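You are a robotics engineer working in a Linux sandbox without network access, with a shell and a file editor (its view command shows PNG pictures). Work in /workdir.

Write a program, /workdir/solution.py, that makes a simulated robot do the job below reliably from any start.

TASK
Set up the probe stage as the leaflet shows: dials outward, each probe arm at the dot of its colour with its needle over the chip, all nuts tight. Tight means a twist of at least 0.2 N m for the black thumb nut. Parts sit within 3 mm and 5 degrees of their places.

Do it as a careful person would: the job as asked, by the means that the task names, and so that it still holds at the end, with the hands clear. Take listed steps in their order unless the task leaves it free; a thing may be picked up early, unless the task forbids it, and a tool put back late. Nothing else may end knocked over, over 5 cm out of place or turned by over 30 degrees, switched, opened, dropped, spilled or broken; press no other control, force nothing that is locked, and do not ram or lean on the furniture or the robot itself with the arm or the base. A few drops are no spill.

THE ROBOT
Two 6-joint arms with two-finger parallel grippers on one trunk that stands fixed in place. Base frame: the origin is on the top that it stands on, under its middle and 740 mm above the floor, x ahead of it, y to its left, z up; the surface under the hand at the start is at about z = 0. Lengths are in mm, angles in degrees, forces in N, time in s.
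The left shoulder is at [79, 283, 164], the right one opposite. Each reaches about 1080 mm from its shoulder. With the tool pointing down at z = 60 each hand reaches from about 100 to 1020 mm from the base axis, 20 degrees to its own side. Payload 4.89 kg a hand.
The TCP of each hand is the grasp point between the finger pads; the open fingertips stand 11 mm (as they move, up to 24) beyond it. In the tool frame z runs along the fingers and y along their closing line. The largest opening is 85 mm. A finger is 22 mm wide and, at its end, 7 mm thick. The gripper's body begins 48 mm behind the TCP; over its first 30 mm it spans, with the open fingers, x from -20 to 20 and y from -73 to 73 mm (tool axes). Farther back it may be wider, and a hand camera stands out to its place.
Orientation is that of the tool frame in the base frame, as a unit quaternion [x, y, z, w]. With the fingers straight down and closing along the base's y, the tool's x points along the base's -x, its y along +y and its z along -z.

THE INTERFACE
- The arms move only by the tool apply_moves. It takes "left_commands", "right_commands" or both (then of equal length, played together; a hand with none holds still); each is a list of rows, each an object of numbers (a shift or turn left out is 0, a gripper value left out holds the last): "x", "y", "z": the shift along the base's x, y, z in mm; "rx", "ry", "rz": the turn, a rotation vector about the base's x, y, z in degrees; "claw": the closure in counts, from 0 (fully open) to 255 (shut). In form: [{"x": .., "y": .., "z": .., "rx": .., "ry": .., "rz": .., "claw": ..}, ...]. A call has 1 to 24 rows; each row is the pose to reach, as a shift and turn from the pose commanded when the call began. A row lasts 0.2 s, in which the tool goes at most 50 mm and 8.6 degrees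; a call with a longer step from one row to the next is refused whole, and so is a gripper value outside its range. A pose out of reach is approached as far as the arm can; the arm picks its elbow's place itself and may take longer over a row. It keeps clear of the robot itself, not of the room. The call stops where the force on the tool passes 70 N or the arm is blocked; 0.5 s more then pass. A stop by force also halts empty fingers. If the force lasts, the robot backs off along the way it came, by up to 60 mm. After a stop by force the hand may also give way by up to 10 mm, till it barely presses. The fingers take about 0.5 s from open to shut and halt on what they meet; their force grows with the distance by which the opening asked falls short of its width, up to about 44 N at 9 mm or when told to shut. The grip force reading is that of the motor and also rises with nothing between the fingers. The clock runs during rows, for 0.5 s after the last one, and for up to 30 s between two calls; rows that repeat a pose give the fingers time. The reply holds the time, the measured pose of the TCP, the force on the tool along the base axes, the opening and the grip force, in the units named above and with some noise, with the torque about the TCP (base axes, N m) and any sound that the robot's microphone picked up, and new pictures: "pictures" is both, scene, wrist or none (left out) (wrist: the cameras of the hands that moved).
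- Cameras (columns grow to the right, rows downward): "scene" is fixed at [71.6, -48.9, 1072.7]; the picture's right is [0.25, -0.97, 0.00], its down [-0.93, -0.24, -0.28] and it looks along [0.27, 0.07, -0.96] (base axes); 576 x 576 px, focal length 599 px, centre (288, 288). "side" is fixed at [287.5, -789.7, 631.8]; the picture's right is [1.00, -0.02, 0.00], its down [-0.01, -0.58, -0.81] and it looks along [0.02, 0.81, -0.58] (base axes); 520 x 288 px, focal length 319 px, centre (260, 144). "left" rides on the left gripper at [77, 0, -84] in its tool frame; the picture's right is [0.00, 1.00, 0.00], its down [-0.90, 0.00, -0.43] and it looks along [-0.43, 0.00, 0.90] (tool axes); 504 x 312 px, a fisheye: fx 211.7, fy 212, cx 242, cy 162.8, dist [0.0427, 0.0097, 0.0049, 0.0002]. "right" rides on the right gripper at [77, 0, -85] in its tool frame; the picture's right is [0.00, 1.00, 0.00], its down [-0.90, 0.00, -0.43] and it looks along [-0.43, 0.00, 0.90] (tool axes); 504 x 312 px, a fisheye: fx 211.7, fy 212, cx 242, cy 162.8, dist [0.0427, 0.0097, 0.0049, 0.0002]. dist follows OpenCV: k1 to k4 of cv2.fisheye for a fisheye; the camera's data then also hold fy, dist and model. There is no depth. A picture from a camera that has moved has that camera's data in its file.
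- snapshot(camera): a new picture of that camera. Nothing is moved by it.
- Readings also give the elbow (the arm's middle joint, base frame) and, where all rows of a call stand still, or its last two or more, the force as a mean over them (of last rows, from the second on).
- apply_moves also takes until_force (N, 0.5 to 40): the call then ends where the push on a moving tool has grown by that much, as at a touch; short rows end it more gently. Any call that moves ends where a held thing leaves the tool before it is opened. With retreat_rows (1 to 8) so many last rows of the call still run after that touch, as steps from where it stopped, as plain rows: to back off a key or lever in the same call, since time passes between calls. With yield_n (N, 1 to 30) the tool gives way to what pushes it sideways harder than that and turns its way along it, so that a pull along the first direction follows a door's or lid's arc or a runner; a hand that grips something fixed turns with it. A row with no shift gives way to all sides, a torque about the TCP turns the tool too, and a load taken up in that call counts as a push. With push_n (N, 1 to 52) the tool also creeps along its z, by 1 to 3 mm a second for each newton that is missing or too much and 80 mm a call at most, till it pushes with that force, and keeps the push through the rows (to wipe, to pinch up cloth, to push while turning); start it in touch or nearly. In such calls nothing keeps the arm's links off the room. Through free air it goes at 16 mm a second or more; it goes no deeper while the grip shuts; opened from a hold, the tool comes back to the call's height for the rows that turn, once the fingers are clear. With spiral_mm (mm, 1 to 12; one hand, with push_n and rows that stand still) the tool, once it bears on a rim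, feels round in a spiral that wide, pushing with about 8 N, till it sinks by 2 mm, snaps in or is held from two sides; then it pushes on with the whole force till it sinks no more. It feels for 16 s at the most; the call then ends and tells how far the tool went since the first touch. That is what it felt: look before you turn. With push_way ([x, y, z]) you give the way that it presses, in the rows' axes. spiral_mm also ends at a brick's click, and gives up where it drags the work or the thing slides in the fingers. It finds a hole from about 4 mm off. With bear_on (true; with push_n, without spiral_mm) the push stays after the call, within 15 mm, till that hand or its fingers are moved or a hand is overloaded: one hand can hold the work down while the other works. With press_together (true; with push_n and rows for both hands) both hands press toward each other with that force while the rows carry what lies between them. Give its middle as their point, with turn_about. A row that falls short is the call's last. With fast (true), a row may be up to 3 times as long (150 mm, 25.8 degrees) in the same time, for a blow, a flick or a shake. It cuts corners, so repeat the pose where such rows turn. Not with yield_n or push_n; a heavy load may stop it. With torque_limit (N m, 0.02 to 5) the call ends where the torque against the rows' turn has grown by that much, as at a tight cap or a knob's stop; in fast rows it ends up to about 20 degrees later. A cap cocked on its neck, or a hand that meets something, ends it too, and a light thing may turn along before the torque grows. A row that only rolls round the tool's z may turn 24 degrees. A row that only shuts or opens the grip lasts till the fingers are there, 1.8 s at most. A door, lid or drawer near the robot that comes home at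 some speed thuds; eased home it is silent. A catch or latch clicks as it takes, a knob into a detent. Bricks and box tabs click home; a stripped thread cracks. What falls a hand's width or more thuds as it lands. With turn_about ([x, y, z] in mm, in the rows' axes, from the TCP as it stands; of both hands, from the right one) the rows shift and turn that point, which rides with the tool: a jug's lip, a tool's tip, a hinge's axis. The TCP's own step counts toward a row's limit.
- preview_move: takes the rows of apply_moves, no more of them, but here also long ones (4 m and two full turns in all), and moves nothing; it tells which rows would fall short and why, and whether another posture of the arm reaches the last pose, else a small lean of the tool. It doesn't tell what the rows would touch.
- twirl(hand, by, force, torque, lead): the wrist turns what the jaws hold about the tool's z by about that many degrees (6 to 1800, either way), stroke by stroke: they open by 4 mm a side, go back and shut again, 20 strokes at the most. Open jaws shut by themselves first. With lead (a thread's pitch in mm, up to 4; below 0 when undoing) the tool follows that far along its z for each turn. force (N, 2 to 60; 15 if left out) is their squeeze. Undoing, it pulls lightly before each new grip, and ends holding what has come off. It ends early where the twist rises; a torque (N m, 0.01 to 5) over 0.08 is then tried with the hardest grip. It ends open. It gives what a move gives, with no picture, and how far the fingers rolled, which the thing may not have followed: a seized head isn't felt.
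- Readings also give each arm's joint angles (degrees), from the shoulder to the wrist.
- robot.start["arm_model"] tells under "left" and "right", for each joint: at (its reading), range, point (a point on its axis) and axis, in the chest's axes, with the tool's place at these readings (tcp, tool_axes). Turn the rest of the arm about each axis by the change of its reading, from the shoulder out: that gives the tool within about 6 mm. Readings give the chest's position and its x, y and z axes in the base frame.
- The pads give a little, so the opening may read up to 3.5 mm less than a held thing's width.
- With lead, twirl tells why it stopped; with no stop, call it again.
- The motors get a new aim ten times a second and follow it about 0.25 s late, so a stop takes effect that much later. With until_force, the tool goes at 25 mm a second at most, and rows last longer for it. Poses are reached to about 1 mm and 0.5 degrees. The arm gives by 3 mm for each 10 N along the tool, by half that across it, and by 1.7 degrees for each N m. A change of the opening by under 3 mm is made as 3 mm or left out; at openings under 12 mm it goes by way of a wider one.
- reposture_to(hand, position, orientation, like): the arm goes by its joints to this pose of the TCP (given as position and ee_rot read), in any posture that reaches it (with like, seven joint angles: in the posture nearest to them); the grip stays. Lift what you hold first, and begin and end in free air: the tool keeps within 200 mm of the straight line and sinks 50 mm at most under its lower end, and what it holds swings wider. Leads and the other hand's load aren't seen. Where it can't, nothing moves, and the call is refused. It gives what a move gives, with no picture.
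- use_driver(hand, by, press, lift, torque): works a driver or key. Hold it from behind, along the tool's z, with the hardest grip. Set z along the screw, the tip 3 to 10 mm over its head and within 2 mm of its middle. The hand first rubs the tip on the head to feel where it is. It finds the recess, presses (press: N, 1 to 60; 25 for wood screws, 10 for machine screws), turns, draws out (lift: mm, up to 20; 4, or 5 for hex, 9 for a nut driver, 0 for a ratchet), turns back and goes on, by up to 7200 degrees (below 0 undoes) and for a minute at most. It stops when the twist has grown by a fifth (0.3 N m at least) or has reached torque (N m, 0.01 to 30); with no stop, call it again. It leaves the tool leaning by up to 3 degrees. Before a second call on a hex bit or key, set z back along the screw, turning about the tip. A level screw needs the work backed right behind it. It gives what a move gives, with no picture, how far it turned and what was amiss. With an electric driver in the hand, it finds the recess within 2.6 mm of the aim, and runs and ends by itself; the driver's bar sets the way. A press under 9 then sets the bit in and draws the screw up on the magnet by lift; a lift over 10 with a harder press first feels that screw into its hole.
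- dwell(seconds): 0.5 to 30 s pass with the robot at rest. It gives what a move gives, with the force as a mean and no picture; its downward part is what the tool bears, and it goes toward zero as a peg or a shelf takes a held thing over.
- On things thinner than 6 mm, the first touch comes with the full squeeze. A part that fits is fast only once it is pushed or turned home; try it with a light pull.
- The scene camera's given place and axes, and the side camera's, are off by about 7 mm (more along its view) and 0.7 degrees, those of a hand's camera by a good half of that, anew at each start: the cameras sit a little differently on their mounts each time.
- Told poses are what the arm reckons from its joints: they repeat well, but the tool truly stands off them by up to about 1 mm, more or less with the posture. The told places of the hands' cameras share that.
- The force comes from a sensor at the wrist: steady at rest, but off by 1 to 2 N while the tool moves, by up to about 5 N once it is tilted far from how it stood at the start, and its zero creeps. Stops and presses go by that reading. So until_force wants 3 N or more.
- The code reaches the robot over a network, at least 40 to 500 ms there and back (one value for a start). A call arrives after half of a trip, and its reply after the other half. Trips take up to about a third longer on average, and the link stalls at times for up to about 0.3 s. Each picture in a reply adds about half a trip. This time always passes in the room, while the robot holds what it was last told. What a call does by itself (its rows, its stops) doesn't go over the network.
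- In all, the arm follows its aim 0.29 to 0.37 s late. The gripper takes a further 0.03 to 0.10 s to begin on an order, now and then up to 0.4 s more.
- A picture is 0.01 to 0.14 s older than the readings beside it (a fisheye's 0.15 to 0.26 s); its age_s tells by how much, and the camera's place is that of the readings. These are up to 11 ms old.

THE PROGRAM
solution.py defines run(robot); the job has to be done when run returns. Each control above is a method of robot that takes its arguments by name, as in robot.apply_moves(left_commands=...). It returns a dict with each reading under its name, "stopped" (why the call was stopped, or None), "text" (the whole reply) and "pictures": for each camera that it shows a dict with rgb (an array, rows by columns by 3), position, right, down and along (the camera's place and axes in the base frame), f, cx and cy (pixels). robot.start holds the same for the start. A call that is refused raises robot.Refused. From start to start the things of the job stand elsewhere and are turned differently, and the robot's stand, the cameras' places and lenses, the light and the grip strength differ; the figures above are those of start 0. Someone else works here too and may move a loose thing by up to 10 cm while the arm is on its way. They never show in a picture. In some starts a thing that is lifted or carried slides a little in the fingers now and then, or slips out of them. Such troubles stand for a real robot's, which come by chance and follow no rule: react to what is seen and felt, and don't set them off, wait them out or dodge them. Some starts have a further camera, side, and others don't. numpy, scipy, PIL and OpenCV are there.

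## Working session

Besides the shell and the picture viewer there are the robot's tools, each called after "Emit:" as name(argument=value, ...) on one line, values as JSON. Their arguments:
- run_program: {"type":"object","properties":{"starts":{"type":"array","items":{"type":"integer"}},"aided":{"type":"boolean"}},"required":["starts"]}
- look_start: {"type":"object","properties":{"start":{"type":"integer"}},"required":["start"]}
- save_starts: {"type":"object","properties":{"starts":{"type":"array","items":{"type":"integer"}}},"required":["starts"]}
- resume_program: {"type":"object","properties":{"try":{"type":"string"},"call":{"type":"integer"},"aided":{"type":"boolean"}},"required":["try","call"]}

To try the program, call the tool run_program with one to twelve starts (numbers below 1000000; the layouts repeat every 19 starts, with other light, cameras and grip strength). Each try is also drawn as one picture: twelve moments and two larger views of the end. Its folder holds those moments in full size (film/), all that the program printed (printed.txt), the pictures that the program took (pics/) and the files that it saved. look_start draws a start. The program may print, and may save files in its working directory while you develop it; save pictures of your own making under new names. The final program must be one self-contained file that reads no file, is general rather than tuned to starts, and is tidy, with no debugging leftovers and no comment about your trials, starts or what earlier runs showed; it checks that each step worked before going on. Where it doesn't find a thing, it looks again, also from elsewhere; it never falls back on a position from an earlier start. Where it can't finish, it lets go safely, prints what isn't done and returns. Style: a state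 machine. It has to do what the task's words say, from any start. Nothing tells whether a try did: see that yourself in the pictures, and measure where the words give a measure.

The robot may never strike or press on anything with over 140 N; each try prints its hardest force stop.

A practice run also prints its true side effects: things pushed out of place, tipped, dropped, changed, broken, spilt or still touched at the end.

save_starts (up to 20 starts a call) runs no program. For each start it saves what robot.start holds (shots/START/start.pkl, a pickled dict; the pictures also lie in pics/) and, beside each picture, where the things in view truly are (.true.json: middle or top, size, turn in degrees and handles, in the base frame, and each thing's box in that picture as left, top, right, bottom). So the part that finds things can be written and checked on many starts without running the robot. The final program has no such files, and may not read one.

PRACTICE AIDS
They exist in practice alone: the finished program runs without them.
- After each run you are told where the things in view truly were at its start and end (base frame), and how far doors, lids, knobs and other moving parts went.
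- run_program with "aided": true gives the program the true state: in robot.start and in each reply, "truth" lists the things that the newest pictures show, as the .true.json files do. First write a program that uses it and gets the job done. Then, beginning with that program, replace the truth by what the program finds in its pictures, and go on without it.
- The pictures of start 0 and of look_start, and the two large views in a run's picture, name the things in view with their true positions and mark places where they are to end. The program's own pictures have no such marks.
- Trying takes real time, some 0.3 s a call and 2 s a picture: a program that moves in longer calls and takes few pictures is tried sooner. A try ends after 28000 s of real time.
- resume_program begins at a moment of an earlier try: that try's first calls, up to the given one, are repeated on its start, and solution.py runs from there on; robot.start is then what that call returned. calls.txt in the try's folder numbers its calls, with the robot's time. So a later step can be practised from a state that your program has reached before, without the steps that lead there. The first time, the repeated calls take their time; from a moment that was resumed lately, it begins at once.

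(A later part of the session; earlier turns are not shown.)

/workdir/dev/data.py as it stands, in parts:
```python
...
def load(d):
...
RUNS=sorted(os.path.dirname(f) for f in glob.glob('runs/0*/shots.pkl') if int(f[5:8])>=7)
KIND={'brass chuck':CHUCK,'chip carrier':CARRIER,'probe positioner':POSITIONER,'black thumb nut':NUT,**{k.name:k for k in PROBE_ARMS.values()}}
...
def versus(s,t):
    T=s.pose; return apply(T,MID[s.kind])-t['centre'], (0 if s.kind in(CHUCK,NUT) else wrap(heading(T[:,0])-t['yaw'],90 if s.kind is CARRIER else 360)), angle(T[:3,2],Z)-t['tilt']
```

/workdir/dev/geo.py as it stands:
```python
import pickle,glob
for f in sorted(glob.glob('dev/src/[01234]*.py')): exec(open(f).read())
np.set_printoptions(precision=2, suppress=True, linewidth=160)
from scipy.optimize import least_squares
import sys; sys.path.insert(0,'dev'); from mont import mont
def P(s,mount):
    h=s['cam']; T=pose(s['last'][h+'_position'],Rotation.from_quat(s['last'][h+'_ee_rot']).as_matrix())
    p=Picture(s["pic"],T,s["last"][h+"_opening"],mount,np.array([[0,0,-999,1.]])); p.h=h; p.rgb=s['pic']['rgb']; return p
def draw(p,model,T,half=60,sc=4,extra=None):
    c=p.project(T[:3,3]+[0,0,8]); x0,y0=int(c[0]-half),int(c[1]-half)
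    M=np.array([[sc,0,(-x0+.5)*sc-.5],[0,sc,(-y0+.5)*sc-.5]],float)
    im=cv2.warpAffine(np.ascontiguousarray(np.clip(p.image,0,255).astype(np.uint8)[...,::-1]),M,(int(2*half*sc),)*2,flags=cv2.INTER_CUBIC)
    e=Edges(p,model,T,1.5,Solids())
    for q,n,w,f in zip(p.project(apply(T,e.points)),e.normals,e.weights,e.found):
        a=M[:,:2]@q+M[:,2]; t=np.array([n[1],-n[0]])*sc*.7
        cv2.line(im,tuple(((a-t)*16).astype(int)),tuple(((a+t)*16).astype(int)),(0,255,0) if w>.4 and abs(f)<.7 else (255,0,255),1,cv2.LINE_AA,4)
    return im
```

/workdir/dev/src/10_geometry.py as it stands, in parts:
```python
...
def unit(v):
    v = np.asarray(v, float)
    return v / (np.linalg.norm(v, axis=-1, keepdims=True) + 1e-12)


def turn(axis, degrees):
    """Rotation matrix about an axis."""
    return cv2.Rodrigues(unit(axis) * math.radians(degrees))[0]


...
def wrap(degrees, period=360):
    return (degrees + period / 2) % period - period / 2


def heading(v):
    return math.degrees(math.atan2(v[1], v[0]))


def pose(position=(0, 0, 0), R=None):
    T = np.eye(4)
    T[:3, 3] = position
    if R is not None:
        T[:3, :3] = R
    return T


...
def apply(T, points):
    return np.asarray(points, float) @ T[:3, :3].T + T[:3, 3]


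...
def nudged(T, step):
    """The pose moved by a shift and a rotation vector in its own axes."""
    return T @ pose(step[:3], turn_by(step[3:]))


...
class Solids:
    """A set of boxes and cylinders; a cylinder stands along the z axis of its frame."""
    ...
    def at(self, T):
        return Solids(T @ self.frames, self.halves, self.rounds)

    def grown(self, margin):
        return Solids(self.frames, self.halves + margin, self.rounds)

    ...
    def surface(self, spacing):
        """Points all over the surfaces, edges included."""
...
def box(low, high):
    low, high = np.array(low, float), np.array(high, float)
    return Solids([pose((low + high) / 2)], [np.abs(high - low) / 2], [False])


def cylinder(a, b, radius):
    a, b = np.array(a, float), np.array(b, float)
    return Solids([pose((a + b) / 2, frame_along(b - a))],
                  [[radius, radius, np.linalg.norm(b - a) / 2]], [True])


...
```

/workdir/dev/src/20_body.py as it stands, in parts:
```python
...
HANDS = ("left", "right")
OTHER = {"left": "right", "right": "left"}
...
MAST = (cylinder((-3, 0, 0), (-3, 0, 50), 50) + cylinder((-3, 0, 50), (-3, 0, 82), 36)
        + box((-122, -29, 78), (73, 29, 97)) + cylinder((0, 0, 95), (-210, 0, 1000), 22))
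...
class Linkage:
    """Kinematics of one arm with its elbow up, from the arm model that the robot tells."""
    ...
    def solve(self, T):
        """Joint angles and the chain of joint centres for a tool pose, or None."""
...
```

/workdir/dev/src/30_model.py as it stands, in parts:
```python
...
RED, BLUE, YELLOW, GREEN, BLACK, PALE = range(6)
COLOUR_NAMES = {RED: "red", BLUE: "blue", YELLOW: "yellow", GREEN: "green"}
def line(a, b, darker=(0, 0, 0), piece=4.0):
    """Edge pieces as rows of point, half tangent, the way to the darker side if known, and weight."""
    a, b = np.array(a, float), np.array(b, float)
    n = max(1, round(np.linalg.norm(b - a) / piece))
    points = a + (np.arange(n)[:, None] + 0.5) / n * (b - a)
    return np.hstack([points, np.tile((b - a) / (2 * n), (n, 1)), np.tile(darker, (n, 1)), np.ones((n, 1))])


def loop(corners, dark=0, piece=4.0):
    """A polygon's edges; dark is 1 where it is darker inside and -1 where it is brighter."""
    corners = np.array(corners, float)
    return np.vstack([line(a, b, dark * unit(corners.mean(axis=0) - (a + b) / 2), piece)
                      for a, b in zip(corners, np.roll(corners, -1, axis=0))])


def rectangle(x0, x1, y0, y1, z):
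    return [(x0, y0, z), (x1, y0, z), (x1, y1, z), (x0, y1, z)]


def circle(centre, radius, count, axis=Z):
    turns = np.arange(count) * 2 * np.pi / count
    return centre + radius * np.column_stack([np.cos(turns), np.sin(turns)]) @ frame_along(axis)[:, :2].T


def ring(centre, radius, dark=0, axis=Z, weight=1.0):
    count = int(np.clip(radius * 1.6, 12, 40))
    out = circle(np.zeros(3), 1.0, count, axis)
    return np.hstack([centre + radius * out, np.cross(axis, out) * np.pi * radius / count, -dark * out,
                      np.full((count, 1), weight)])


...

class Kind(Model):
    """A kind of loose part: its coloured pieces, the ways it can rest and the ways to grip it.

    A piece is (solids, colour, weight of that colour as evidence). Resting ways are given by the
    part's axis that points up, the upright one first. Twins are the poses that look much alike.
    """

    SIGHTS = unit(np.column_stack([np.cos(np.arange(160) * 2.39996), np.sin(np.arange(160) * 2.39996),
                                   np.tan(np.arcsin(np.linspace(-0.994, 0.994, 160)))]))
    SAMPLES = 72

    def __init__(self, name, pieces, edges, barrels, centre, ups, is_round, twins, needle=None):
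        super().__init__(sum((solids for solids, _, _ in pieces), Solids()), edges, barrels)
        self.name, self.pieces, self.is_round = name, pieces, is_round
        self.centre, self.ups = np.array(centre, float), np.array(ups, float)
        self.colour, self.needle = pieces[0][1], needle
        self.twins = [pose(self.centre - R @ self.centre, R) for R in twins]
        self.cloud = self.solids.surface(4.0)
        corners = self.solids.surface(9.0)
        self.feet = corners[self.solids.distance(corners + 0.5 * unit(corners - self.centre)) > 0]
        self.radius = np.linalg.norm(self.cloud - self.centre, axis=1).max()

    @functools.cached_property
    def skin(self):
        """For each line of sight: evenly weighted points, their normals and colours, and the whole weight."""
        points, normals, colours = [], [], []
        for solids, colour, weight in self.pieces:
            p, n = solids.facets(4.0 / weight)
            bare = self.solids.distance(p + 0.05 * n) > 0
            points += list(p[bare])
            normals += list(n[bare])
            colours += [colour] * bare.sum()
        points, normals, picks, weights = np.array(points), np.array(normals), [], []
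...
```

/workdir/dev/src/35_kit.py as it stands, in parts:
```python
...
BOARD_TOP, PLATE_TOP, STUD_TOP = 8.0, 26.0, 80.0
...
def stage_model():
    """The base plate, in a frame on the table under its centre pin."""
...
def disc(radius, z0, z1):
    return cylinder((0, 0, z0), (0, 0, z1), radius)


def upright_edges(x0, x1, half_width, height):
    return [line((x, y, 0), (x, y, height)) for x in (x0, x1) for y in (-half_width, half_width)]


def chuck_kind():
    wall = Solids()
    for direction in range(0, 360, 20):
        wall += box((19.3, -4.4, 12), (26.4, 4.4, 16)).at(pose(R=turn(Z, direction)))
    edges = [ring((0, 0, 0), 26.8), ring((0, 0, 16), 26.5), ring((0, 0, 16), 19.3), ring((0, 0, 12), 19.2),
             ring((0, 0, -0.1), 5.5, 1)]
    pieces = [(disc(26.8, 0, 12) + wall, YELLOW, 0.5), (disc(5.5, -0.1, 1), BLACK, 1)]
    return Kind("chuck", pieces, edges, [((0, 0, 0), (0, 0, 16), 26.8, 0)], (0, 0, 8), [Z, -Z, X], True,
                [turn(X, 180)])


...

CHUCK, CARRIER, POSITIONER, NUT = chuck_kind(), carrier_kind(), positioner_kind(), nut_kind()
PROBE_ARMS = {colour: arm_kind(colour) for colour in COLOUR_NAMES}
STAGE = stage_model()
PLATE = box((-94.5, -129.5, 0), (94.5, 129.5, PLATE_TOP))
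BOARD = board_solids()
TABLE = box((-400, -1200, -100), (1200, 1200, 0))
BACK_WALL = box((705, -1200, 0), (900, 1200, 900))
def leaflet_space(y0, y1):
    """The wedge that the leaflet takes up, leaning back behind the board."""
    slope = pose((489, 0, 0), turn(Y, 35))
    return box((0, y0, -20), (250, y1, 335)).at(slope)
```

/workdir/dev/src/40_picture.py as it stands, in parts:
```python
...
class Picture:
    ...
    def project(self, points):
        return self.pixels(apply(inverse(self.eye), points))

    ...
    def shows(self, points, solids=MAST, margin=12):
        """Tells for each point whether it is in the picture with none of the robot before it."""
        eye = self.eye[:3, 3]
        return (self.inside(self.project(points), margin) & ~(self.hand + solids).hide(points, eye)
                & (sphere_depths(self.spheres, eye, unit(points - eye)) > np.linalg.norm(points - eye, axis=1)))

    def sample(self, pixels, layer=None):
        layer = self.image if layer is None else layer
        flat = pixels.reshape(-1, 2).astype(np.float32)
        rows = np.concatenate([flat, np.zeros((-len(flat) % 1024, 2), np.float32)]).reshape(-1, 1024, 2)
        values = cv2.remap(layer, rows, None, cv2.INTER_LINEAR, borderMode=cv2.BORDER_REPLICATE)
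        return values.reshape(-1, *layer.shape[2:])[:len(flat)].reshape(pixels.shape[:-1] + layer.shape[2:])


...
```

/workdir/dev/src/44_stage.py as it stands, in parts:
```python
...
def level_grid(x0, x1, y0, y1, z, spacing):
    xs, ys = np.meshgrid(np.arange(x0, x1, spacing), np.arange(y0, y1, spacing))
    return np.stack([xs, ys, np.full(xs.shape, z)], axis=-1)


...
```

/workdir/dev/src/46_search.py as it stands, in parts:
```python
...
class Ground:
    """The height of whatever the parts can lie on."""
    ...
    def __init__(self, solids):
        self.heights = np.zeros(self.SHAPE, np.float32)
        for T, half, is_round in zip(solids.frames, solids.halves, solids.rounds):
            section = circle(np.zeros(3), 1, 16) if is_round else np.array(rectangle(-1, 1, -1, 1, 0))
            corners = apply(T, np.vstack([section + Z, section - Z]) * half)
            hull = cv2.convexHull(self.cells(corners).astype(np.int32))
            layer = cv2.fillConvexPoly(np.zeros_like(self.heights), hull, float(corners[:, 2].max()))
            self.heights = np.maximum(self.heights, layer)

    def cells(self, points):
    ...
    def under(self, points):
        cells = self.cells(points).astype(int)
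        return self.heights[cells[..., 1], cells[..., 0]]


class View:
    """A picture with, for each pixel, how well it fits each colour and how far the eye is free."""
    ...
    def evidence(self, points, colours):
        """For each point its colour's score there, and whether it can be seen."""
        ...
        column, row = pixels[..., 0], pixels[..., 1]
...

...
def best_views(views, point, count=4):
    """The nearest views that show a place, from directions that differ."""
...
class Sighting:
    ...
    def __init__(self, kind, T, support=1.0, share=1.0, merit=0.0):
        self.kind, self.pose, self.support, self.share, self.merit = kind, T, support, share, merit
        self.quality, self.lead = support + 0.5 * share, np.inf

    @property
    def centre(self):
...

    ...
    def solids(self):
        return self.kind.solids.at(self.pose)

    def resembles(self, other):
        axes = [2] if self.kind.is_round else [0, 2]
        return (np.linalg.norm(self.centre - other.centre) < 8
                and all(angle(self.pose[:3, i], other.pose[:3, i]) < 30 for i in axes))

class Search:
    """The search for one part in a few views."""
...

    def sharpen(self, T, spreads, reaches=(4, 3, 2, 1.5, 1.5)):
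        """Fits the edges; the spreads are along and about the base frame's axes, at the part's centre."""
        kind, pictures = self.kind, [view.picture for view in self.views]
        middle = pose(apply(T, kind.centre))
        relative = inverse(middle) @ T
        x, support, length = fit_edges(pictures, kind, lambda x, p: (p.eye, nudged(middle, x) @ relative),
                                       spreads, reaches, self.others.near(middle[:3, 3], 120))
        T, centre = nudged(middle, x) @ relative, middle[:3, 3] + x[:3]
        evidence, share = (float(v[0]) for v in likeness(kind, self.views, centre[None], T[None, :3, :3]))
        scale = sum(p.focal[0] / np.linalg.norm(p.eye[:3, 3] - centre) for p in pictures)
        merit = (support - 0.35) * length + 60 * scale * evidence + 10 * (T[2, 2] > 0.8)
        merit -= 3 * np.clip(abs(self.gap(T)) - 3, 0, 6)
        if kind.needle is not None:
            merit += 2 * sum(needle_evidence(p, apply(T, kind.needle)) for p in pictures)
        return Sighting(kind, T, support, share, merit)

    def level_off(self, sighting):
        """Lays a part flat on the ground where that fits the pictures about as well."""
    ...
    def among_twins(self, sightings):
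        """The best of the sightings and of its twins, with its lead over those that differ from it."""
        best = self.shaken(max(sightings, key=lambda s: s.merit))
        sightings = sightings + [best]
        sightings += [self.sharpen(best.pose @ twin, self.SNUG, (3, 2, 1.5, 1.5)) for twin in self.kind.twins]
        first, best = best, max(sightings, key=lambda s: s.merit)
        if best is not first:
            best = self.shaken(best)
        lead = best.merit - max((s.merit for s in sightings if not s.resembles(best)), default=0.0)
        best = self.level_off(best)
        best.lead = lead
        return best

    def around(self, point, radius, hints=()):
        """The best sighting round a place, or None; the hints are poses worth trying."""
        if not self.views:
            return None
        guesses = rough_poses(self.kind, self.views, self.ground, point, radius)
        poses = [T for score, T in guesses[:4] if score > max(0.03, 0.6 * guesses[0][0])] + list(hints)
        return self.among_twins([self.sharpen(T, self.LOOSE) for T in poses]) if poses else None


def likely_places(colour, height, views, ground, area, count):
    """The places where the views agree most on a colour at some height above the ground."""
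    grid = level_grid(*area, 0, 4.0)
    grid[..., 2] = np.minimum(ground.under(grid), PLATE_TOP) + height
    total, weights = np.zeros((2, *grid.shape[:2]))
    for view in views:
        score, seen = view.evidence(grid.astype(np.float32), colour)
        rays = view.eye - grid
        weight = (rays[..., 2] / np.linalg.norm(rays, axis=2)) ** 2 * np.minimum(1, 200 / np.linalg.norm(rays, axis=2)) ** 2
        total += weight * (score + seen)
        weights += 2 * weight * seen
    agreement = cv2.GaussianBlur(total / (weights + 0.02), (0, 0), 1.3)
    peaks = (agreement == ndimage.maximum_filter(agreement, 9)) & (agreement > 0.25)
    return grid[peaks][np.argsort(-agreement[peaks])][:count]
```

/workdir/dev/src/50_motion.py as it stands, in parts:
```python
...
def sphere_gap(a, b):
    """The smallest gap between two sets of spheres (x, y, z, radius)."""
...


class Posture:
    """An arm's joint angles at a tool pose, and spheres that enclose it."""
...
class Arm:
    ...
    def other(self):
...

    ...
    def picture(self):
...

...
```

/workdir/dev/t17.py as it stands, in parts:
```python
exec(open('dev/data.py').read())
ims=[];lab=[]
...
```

```bash
cd /workdir; python - <<'E'
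def sub(f,a,b,n=1):
    s=open(f).read(); assert a in s,(f,a); open(f,'w').write(s.replace(a,b,n))
f='dev/src/46_search.py'
s=open(f).read()
s=s[:s.index('def likely_places')]+'''def top_view(views, grid, colours):
    """For a grid of points: how far the views agree on one of these colours there."""
    total, weights = np.zeros((2, *grid.shape[:-1]))
    for view in views:
        rays = view.eye - grid
        distance = np.linalg.norm(rays, axis=-1)
        weight = (rays[..., 2] / distance * np.minimum(1, 200 / distance)) ** 2
        scores, seen = zip(*(view.evidence(grid.astype(np.float32), colour) for colour in colours))
        total += weight * (np.max(scores, axis=0) + seen[0])
        weights += 2 * weight * seen[0]
    return total / (weights + 0.02)


def likely_places(kind, views, ground, area):
    """The places where a patch of this part's colours and size stands out, the plainest first."""
    spacing = 3.0
    colours, height, size = kind.patch
    grid = level_grid(*area, 0, spacing)
    grid[..., 2] = np.minimum(ground.under(grid), PLATE_TOP) + height
    agreement = top_view(views, grid, colours)
    inner, outer = (cv2.GaussianBlur(agreement, (0, 0), share * size / spacing) for share in (0.5, 1.6))
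    contrast = inner - outer
    peaks = (contrast == ndimage.maximum_filter(contrast, 11)) & (contrast > 0.1)
    return grid[peaks][np.argsort(-contrast[peaks])]
'''
open(f,'w').write(s)
sub(f,'''        for T, half, is_round in zip(solids.frames, solids.halves, solids.rounds):
            section = circle(np.zeros(3), 1, 16) if is_round else np.array(rectangle(-1, 1, -1, 1, 0))
            corners = apply(T, np.vstack([section + Z, section - Z]) * half)
            hull = cv2.convexHull(self.cells(corners).astype(np.int32))
            layer = cv2.fillConvexPoly(np.zeros_like(self.heights), hull, float(corners[:, 2].max()))
            self.heights = np.maximum(self.heights, layer)
''','''        outlines = []
        for T, half, is_round in zip(solids.frames, solids.halves, solids.rounds):
            section = circle(np.zeros(3), 1, 16) if is_round else np.array(rectangle(-1, 1, -1, 1, 0))
            outlines.append(apply(T, np.vstack([section + Z, section - Z]) * half))
        for corners in sorted(outlines, key=lambda c: c[:, 2].max()):
            cv2.fillConvexPoly(self.heights, cv2.convexHull(self.cells(corners).astype(np.int32)), corners[:, 2].max())
''')
sub(f,'''    def sharpen(self, T, spreads, reaches=(4, 3, 2, 1.5, 1.5)):
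        """Fits the edges; the spreads are along and about the base frame's axes, at the part's centre."""
        kind, pictures = self.kind, [view.picture for view in self.views]
        middle = pose(apply(T, kind.centre))
''','''    def sharpen(self, T, spreads, reaches=(4, 3, 2, 1.5, 1.5), axes=None):
        """Fits the edges; the spreads are along and about the given or the base axes, at the part's centre."""
        kind, pictures = self.kind, [view.picture for view in self.views]
        middle = pose(apply(T, kind.centre), axes)
''')
sub(f,"        T, centre = nudged(middle, x) @ relative, middle[:3, 3] + x[:3]\n","        T = nudged(middle, x) @ relative\n        centre = apply(T, kind.centre)\n")
sub(f,'''        best = self.level_off(best)
        best.lead = lead
        return best
''','''        best = self.level_off(best)
        best.lead = lead
        if self.kind is CARRIER:
            best.pose = max((best.pose @ pose(R=turn(Z, quarter)) for quarter in range(0, 360, 90)), key=self.chip_pattern)
        return best

    def chip_pattern(self, T):
        """How much redder the chip is on its yellow squares than on its blue ones."""
        cells = apply(T, CHIP_SQUARES)
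        return sum(v.weight(cells[0]) * v.picture.shows(cells).all()
                   * (v.picture.sample(v.picture.project(cells))[:, 0] @ [1, 1, 1, -1, -1, -1]) for v in self.views)
''')
sub(f,'''        return self.among_twins([self.sharpen(T, self.LOOSE) for T in poses]) if poses else None
''','''        sightings = [self.sharpen(T, self.LOOSE) for T in poses]
        if not any(s.support > 0.27 and s.share > 0 for s in sightings):
            return None
        best = self.among_twins(sightings)
        return best if best.is_plausible else None
''')
sub(f,'''        self.quality, self.lead = support + 0.5 * share, np.inf
''','''        self.lead = np.inf

    @property
    def is_plausible(self):
        return self.support > 0.4 and self.share > 0.15 and self.support + 0.5 * self.share > 0.66
''')
sub(f,'''        return self.kind.solids.at(self.pose)

''','''        return self.kind.solids.at(self.pose)

    def overlaps(self, other):
        return bool(other.solids.distance(apply(self.pose, self.kind.cloud)).min() < -3.5)

''')

m='dev/src/30_model.py'
s=open(m).read()
a=s.index('class Kind(Model)'); b=s.index('    @functools.cached_property\n    def skin')
s=s[:a]+'''class Kind(Model):
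    """A kind of loose part.

    pieces: its solids, each with a colour and the weight of that colour as evidence
    ups: its axes that may point up at rest, the upright one first
    twins: turns about its centre after which it looks much the same
    patch: its colours, height and half width as seen from above
    flanks: where to grip it, as the pose of a zone with the closing line along y, and its half sizes
    """

    SIGHTS = unit(np.column_stack([np.cos(np.arange(160) * 2.39996), np.sin(np.arange(160) * 2.39996),
                                   np.tan(np.arcsin(np.linspace(-0.994, 0.994, 160)))]))
    SAMPLES = 72

    def __init__(self, name, pieces, edges, barrels, *, centre, ups, twins, patch, flanks, is_round=False, needle=None):
        super().__init__(sum((solids for solids, _, _ in pieces), Solids()), edges, barrels)
        self.name, self.pieces, self.patch, self.flanks = name, pieces, patch, flanks
        self.is_round, self.needle = is_round, needle
        self.centre, self.ups = np.array(centre, float), np.array(ups, float)
        self.twins = [pose(self.centre - R @ self.centre, R) for R in twins]
        self.cloud = self.solids.surface(4.0)
        corners = self.solids.surface(9.0)
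        self.feet = corners[self.solids.distance(corners + 0.5 * unit(corners - self.centre)) > 0]

'''+s[b:]
open(m,'w').write(s)

k='dev/src/35_kit.py'
s=open(k).read()
a=s.index('def chuck_kind'); b=s.index('CHUCK, CARRIER, POSITIONER, NUT =')
s=s[:a]+'''def round_flanks(radius, z0, z1):
    return [(pose((0, 0, (z0 + z1) / 2), turn(Z, way)), (0, radius, (z1 - z0) / 2)) for way in range(0, 180, 15)]


def box_flanks(centre, x, y, z):
    return [(pose(centre), (x, y, z)), (pose(centre, turn(X, 90)), (x, z, y))]


def chuck_kind():
    wall = Solids()
    for direction in range(0, 360, 20):
        wall += box((19.3, -4.4, 12), (26.4, 4.4, 16)).at(pose(R=turn(Z, direction)))
    edges = [ring((0, 0, 0), 26.8), ring((0, 0, 16), 26.5), ring((0, 0, 16), 19.3), ring((0, 0, 12), 19.2),
             ring((0, 0, -0.1), 5.5, 1)]
    pieces = [(disc(26.8, 0, 12) + wall, YELLOW, 0.5), (disc(5.5, -0.1, 1), BLACK, 1)]
    return Kind("chuck", pieces, edges, [((0, 0, 0), (0, 0, 16), 26.8, 0)], centre=(0, 0, 8), ups=[Z, -Z, X],
                twins=[turn(X, 180)], patch=([YELLOW], 14, 26), flanks=round_flanks(26.8, 0, 16), is_round=True)


def carrier_kind():
    edges = [ring((0, 0, 0), 18), ring((0, 0, 13), 18), loop(rectangle(-11.5, 11.5, -11.5, 11.5, 14.2), 1),
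             loop(rectangle(-5.8, 5.8, -5.8, 5.8, 15), -1)]
    pieces = [(disc(18, 0, 13), PALE, 1), (box((-11.5, -11.5, 13), (11.5, 11.5, 14.2)), BLACK, 2),
              (box((-5.8, -5.8, 14), (5.8, 5.8, 15)), PALE, 0.3)]
    return Kind("chip carrier", pieces, edges, [((0, 0, 0), (0, 0, 13), 18, 0)], centre=(0, 0, 7), ups=[Z, -Z, X],
                twins=[turn(X, 180), turn(Z, 45)], patch=([PALE, BLACK], 13, 17), flanks=round_flanks(18, 0, 13),
                is_round=True)


def positioner_kind():
    dial = (26.3, 0, 20), (34.8, 0, 20)
    body = box((-22, -14, 0), (22, 14, 30))
    edges = [loop(rectangle(-22, 22, -14, 14, 0)), loop(rectangle(-22.1, 22.1, -14.1, 14.1, 10.4), 0, 8),
             ring(dial[0], 6.5, 1, X, 2), ring(dial[1], 6.5, 1, X, 2)]
    edges += [ring((0, 0, z), 3.7, 1, weight=3) for z in (-0.1, 30.1)] + upright_edges(-22, 22, 14, 34)
    for side in (1, -1):
        body += box((-22, 7.8 * side, 30), (22, 14 * side, 34))
        edges += [loop(rectangle(-22, 22, 7.8 * side, 14 * side, 34)), line((22 * side, -6.5, 30), (22 * side, 6.5, 30))]
    pieces = [(body, PALE, 1), (cylinder(*dial, 6.5), BLACK, 3), (disc(3.7, -0.1, 30.1), BLACK, 5)]
    return Kind("positioner", pieces, edges, [(*dial, 6.5, 1)], centre=(0, 0, 17), ups=[Z, Y, -Y, X, -Z],
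                twins=[turn(axis, 180) for axis in (X, Y, Z)] + [turn(X, 90), turn(X, -90)],
                patch=([PALE], 32, 16), flanks=box_flanks((0, 0, 17), 22, 14, 17))


def arm_kind(colour):
    rod, needle = ((-26, 0, 7), (-62.5, 0, 7)), np.array([(-62.5, 0, 7), (-76, 0, -2.5)])
    edges = [loop(rectangle(-26, 22, -6, 6, z)) for z in (0, 12)] + upright_edges(-26, 22, 6, 12)
    edges += [ring((0, 0, z), 3.65, 1, weight=3) for z in (-0.1, 12.1)] + [line((-62.5, -1, 7), (-62.5, 1, 7))]
    pieces = [(box((-26, -6, 0), (22, 6, 12)), colour, 1), (cylinder(*rod, 1.75), YELLOW, 2),
              (disc(3.65, -0.1, 12.1), BLACK, 4), (cylinder(*needle, 0.5), PALE, 0.01)]
    return Kind(f"{COLOUR_NAMES[colour]} probe arm", pieces, edges, [(*rod, 1.75, 0)], centre=(-2, 0, 6),
                ups=[Z, Y, -Y, -X, -Z], twins=[turn(X, roll) for roll in (90, 180, 270)], patch=([colour], 11, 9),
                flanks=box_flanks((-2, 0, 6), 24, 6, 6), needle=needle)


def nut_kind():
    edges = [ring((0, 0, 4), 12.8, 1), ring((0, 0, 13.5), 12.8), ring((0, 0, 0), 7.5), ring((0, 0, 14), 4.8, -1),
             ring((0, 0, 14.1), 3, 1)]
    pieces = [(disc(12.8, 4, 13.5) + disc(7.5, 0, 4), BLACK, 2), (disc(4.8, 13, 14), YELLOW, 6),
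              (disc(3, 13.5, 14.1), BLACK, 1)]
    barrels = [((0, 0, 4), (0, 0, 13.5), 12.8, 1), ((0, 0, 0), (0, 0, 4), 7.5, 1)]
    return Kind("thumb nut", pieces, edges, barrels, centre=(0, 0, 8.5), ups=[Z, -Z, X], twins=[turn(X, 180)],
                patch=([BLACK, YELLOW], 12, 13), flanks=round_flanks(12.8, 4, 13.5), is_round=True)


'''+s[b:]
s=s.replace('''STAGE = stage_model()
''','''CHIP_SQUARES = np.array([(s * x, s * y, 15) for s in (1, -1) for x, y in ((-1.4, 4.3), (1.4, 1.4), (4.3, -1.4))])
STAGE = stage_model()
''')
open(k,'w').write(s)
E
cat > dev/src/48_bench.py <<'E'
# --------------------------------------------------------------------------------------
# What is known of the bench
# --------------------------------------------------------------------------------------

class Bench:
    """The stage, the leaflet, and the parts that lie loose or sit in their places."""

    STOCK = {PROBE_ARMS[RED]: 1, PROBE_ARMS[BLUE]: 1, PROBE_ARMS[GREEN]: 1, CHUCK: 1, PROBE_ARMS[YELLOW]: 1,
             POSITIONER: 4, CARRIER: 1, NUT: 4}

    def __init__(self):
        self.stage, self.leaflet = None, leaflet_space(-450, 450)
        self.loose, self.fitted = [], []

    @property
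    def furniture(self):
        return MAST + BACK_WALL + self.leaflet

    def blanket(self, height):
        """The furniture, with a layer over the table and over the stage that holds all that lies there."""
        solids = self.furniture + box((-400, -1200, -100), (1200, 1200, height))
        if self.stage is None:
            return solids + box((100, -400, 0), (450, 400, STUD_TOP + 10))
        solids += box((-75, -110, 0), (75, 110, STUD_TOP + 6)).at(self.stage)
        for part in self.loose:
            if apply(part.pose, part.kind.feet)[:, 2].max() > height:
                solids += part.solids.grown(10)
        return solids

    def screens(self, without=None):
        """What may stand between a camera and a part."""
        others = (part.kind.core.at(part.pose) for part in self.loose + self.fitted if part is not without)
        return sum(others, STAGE.core.at(self.stage))

    def obstacles(self, without=None):
        """What a hand must not touch; loose parts are less sure than the rest."""
        solids = self.furniture + TABLE
        if self.stage is not None:
            solids += (BOARD + STAGE.solids).at(self.stage)
        for parts, margin in ((self.loose, 1.2), (self.fitted, 0.0)):
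            solids = sum((part.solids.grown(margin) for part in parts if part is not without), solids)
        return solids

    def ground(self, without=None):
        return Ground(sum((part.solids for part in self.fitted if part is not without), (BOARD + PLATE).at(self.stage)))

    def search(self, kind, views, without=None):
        return Search(kind, views, self.ground(without), self.screens(without))

    def missing(self, kind):
        return self.STOCK[kind] - sum(part.kind is kind for part in self.loose + self.fitted)

    def forget(self, part):
        self.loose = [other for other in self.loose if other is not part]

    def find_leaflet(self, views):
        """Narrows the room that is kept for the leaflet to the run of paper behind the board."""
        ys = np.arange(-450, 451, 5.0)
        line_behind = np.column_stack([np.full(len(ys), 560.0), ys, np.zeros(len(ys))])
        paper = np.convolve(top_view(views, line_behind, [PALE, BLACK]), np.ones(85) / 85, "same")
        if paper.max() > 0.6:
            self.leaflet = leaflet_space(ys[paper.argmax()] - 240, ys[paper.argmax()] + 240)

    def take_stock(self, views, area):
        """Adds the parts that are still missing, as far as the views show them within an area."""
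        ground = self.ground()
        for kind in self.STOCK:
            if self.missing(kind) <= 0:
                continue
            taken = sum((part.solids for part in self.loose + self.fitted), self.furniture)
            places = [p for p in likely_places(kind, views, ground, area) if taken.distance(p)[0] > 5]
            found = []
            for place in places[:self.missing(kind) + 6]:
                if sum(part.support > 0.5 for part in found) >= self.missing(kind):
                    break
                part = Search(kind, best_views(views, place), ground, self.screens()).around(place, 20)
                if part and not any(part.overlaps(other) for other in self.loose + self.fitted):
                    rivals = [other for other in found if part.overlaps(other)]
                    if all(part.support > other.support for other in rivals):
                        found = [other for other in found if other not in rivals] + [part]
            self.loose += sorted(found, key=lambda part: -part.support - 0.5 * part.share)[:self.missing(kind)]

E
cat > dev/t15.py <<'E'
exec(open('dev/data.py').read())
def things(ps):
    out=[]
    for p in ps:
        for t in p.truth or []:
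            if t['name'] in KIND and not any(u['name']==t['name'] and np.linalg.norm(np.subtract(u['centre'],t['centre']))<12 for u in out): out.append(t)
    return out
for d in RUNS:
    ps,st=load(d); B=Bench(); B.stage=st
    lf=[t for p in ps for t in p.truth if 'leaflet' in t['name']][0]
    ps=[q for q in ps if q.tag in('cal','survey','first')]; V=[View(q,st) for q in ps]; TT=things(ps); y0=st[1,3]
    t0=time.time(); B.find_leaflet(V); B.take_stock(V,(-100,540,y0-520,y0+520)); row=[]
    for s in B.loose:
        ts=[t for t in TT if KIND[t['name']] is s.kind and np.linalg.norm(versus(s,t)[0])<14]
        if ts:
            e,y,tl=versus(s,ts[0]); ts[0]['seen']=1
            if s.kind is CARRIER: y=wrap(heading(s.pose[:,0])-ts[0]['yaw'])
            row.append('%s[%.2f %.2f%s]'%(s.kind.name[:3],s.support,s.share,'' if np.abs(e).max()<3 and abs(y)<5 and abs(tl)<6 else ' E%.0f,%.0f,%.0f'%(np.abs(e).max(),y,tl)))
        else: row.append('FALSE %s %s %.2f/%.2f'%(s.kind.name,s.centre.round(),s.support,s.share))
    print(d,'%.0fs'%(time.time()-t0),B.leaflet.frames[0,1,3],lf['centre'][1],' '.join(row))
    print('   MISSED',[(t['name'],t['centre']) for t in TT if 'seen' not in t])
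E
time python dev/t15.py
```

```text
runs/007_start6 16s 90.0 93.0 red[0.71 0.41] blu[0.56 0.34] gre[0.65 0.24] chu[0.61 0.85] yel[0.70 0.47] pos[0.67 0.86] pos[0.57 0.81] pos[0.49 0.83] pos[0.51 0.80] chi[0.78 0.74] thu[0.72 0.65] thu[0.76 0.57] thu[0.62 0.76] thu[0.60 0.65]
   MISSED []
runs/007_start7 14s -110.0 -110.0 red[0.70 0.41] blu[0.81 0.30] gre[0.75 0.38] chu[0.64 0.85] yel[0.68 0.55] pos[0.61 0.87] pos[0.59 0.83] pos[0.56 0.83] pos[0.48 0.86] chi[0.75 0.71] thu[0.83 0.73] thu[0.80 0.71] thu[0.70 0.65] thu[0.64 0.68]
   MISSED []
runs/007_start8 14s 70.0 71.0 red[0.63 0.29] blu[0.76 0.46] gre[0.75 0.37] chu[0.63 0.90] yel[0.55 0.48] pos[0.68 0.91] pos[0.62 0.84] pos[0.47 0.89] pos[0.48 0.84] chi[0.63 0.52] thu[0.75 0.72] thu[0.70 0.80] thu[0.68 0.73] thu[0.72 0.64]
   MISSED []
runs/008_start10 15s 5.0 8.0 red[0.64 0.66] blu[0.69 0.44] gre[0.71 0.46] chu[0.69 0.90] yel[0.75 0.29] pos[0.60 0.88] pos[0.56 0.85] pos[0.54 0.88] pos[0.49 0.73] chi[0.63 0.64] thu[0.73 0.70] thu[0.78 0.60] thu[0.64 0.74] thu[0.55 0.84 E3,0,11]
   MISSED []
runs/008_start12 13s 45.0 47.0 red[0.69 0.57] blu[0.76 0.61] gre[0.76 0.56] chu[0.66 0.65] yel[0.71 0.59] pos[0.69 0.96] pos[0.65 0.89] pos[0.60 0.89] pos[0.56 0.84] chi[0.71 0.70] thu[0.82 0.69] thu[0.80 0.64] thu[0.73 0.75] thu[0.75 0.69]
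   MISSED []
runs/008_start18 14s -30.0 -29.0 red[0.62 0.35] blu[0.75 0.28] gre[0.76 0.35] chu[0.58 0.68] yel[0.72 0.49] pos[0.65 0.83] pos[0.52 0.83] pos[0.58 0.69] pos[0.50 0.81] chi[0.74 0.52] thu[0.75 0.67] thu[0.76 0.66] thu[0.62 0.77] thu[0.63 0.70]
   MISSED []
runs/008_start2 13s -10.0 -10.0 red[0.57 0.42 E3,0,-1] blu[0.53 0.36] gre[0.57 0.20] chu[0.50 0.54] yel[0.71 0.57] pos[0.58 0.91] pos[0.55 0.74] pos[0.47 0.81] pos[0.45 0.75] chi[0.67 0.62] thu[0.68 0.77] thu[0.64 0.77] thu[0.62 0.64] thu[0.61 0.48]
   MISSED []
runs/008_start3 11s -15.0 -17.0 red[0.70 0.52] blu[0.66 0.34] gre[0.70 0.30] chu[0.65 0.74] yel[0.73 0.37] pos[0.57 0.90] pos[0.58 0.88] pos[0.57 0.78] pos[0.52 0.86] chi[0.73 0.70] thu[0.71 0.75] thu[0.70 0.72] thu[0.67 0.76] thu[0.72 0.58]
   MISSED []
real	2m14.778s
user	2m30.041s
sys	0m2.355s
```

```bash
cd /workdir; cat > /tmp/d.py <<'E'
import pickle,glob,re
for f in sorted(glob.glob('dev/src/[0-5]*.py')): exec(open(f).read())
s=pickle.load(open('shots/0/start.pkl','rb'))
L={h:Linkage(h,s['arm_model'][h],np.array(s['chest position'],float)) for h in HANDS}
print(L['left'].offsets,L['left'].upper,L['left'].lower,L['left'].wrist,L['left'].hand)
def post(h,T):
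    r=L[h].solve(T); return r and Posture(T,*r)
ok=[];bad=[]
for f in glob.glob('runs/0*/log.pkl'):
    for e in pickle.load(open(f,'rb')):
        h=e['hand']; o=post(OTHER[h],e['other'])
        def gaps(T):
            p=post(h,T); far=p.spheres[Posture.FOREARM:]
            return (round(sphere_gap(far,p.links[:Posture.TRUNK])),round(sphere_gap(p.spheres,o.spheres)),round((MAST.distance(p.spheres[:,:3])-p.spheres[:,3]).min()))
        if 'every row' in e['text']: ok+= [gaps(T) for T in e['way']]
        elif 'meet' in e['text']:
            r=int(re.search(r'\(row (\d+)',e['text']).group(1))-1
            bad.append((gaps(e['way'][r]),gaps(e['way'][r-1]),re.search(r'short by (\d+)',e['text']).group(1),tuple(e['way'][r][:3,3].round())))
ok=np.array(ok)
for i in range(3): print(np.sort(ok[:,i])[:25])
for b in sorted(set(bad)): print(b)
E
python /tmp/d.py | cut -c1-150 | sed 's/np.float64//g' | head -50
```

```text
[-137.97071546   -6.97869466 -133.98246135] 425.0522679484888 391.94517473748806 99.99904950530967 242.00001640303154
[31 31 32 32 33 33 34 36 37 40 41 41 42 43 45 46 46 51 51 52 52 52 52 52
 52]
[14 17 18 20 21 24 25 25 28 28 28 29 29 30 30 32 35 36 37 37 38 39 40 40
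 42]
[11 13 15 19 19 20 24 25 26 29 30 30 31 34 34 34 34 34 37 38 39 39 39 39
 43]
((25, 429, 185), (29, 432, 186), '5', ((184.0), (359.0), (112.0)))
((25, 454, 185), (29, 440, 186), '5', ((184.0), (359.0), (112.0)))
((25, 514, 185), (29, 505, 186), '5', ((184.0), (359.0), (112.0)))
((29, 356, 134), (44, 346, 124), '23', ((203.0), (377.0), (128.0)))
((29, 356, 134), (44, 346, 125), '7', ((203.0), (377.0), (128.0)))
((29, 372, 151), (34, 374, 153), '6', ((208.0), (360.0), (122.0)))
((29, 419, 133), (44, 408, 124), '23', ((203.0), (377.0), (128.0)))
((29, 420, 134), (44, 409, 125), '7', ((203.0), (377.0), (128.0)))
((29, 438, 151), (34, 439, 153), '6', ((208.0), (360.0), (122.0)))
((29, 447, 134), (44, 437, 125), '7', ((203.0), (377.0), (128.0)))
((29, 448, 133), (44, 437, 124), '23', ((203.0), (377.0), (128.0)))
((29, 465, 151), (34, 466, 153), '5', ((208.0), (360.0), (122.0)))
((36, 399, 193), (51, 427, 184), '30', ((145.0), (-329.0), (208.0)))
((36, 399, 193), (51, 427, 184), '32', ((145.0), (-329.0), (208.0)))
((36, 399, 193), (57, 396, 190), '18', ((145.0), (-329.0), (208.0)))
((36, 399, 193), (57, 402, 190), '17', ((145.0), (-329.0), (208.0)))
((36, 399, 193), (57, 402, 190), '18', ((145.0), (-329.0), (208.0)))
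((36, 400, 193), (51, 427, 184), '30', ((145.0), (-329.0), (208.0)))
((36, 400, 193), (51, 427, 184), '33', ((145.0), (-329.0), (208.0)))
((36, 400, 193), (57, 398, 190), '17', ((145.0), (-329.0), (208.0)))
((36, 400, 193), (57, 403, 190), '17', ((145.0), (-329.0), (208.0)))
((36, 401, 193), (51, 420, 184), '30', ((145.0), (-329.0), (208.0)))
((36, 401, 193), (51, 421, 184), '30', ((145.0), (-329.0), (208.0)))
((36, 401, 193), (51, 421, 184), '32', ((145.0), (-329.0), (208.0)))
((36, 401, 193), (57, 398, 190), '17', ((145.0), (-329.0), (208.0)))
((36, 401, 193), (57, 398, 190), '18', ((145.0), (-329.0), (208.0)))
((36, 402, 193), (51, 422, 184), '32', ((145.0), (-329.0), (208.0)))
((36, 402, 193), (57, 399, 190), '17', ((145.0), (-329.0), (208.0)))
((36, 412, 193), (57, 404, 190), '17', ((145.0), (-329.0), (208.0)))
((36, 413, 193), (57, 404, 190), '17', ((145.0), (-329.0), (208.0)))
((36, 413, 193), (57, 404, 190), '18', ((145.0), (-329.0), (208.0)))
((36, 458, 193), (51, 483, 184), '30', ((145.0), (-329.0), (208.0)))
((36, 459, 193), (51, 483, 184), '30', ((145.0), (-329.0), (208.0)))
((36, 459, 193), (51, 483, 184), '32', ((145.0), (-329.0), (208.0)))
((36, 459, 193), (57, 458, 190), '18', ((145.0), (-329.0), (208.0)))
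((36, 459, 193), (57, 459, 190), '17', ((145.0), (-329.0), (208.0)))
((36, 460, 193), (51, 485, 184), '32', ((145.0), (-329.0), (208.0)))
((36, 460, 193), (57, 459, 190), '18', ((145.0), (-329.0), (208.0)))
((36, 461, 193), (51, 486, 184), '30', ((145.0), (-329.0), (208.0)))
((36, 461, 193), (57, 460, 190), '18', ((145.0), (-329.0), (208.0)))
((36, 462, 193), (57, 461, 190), '17', ((145.0), (-329.0), (208.0)))
```

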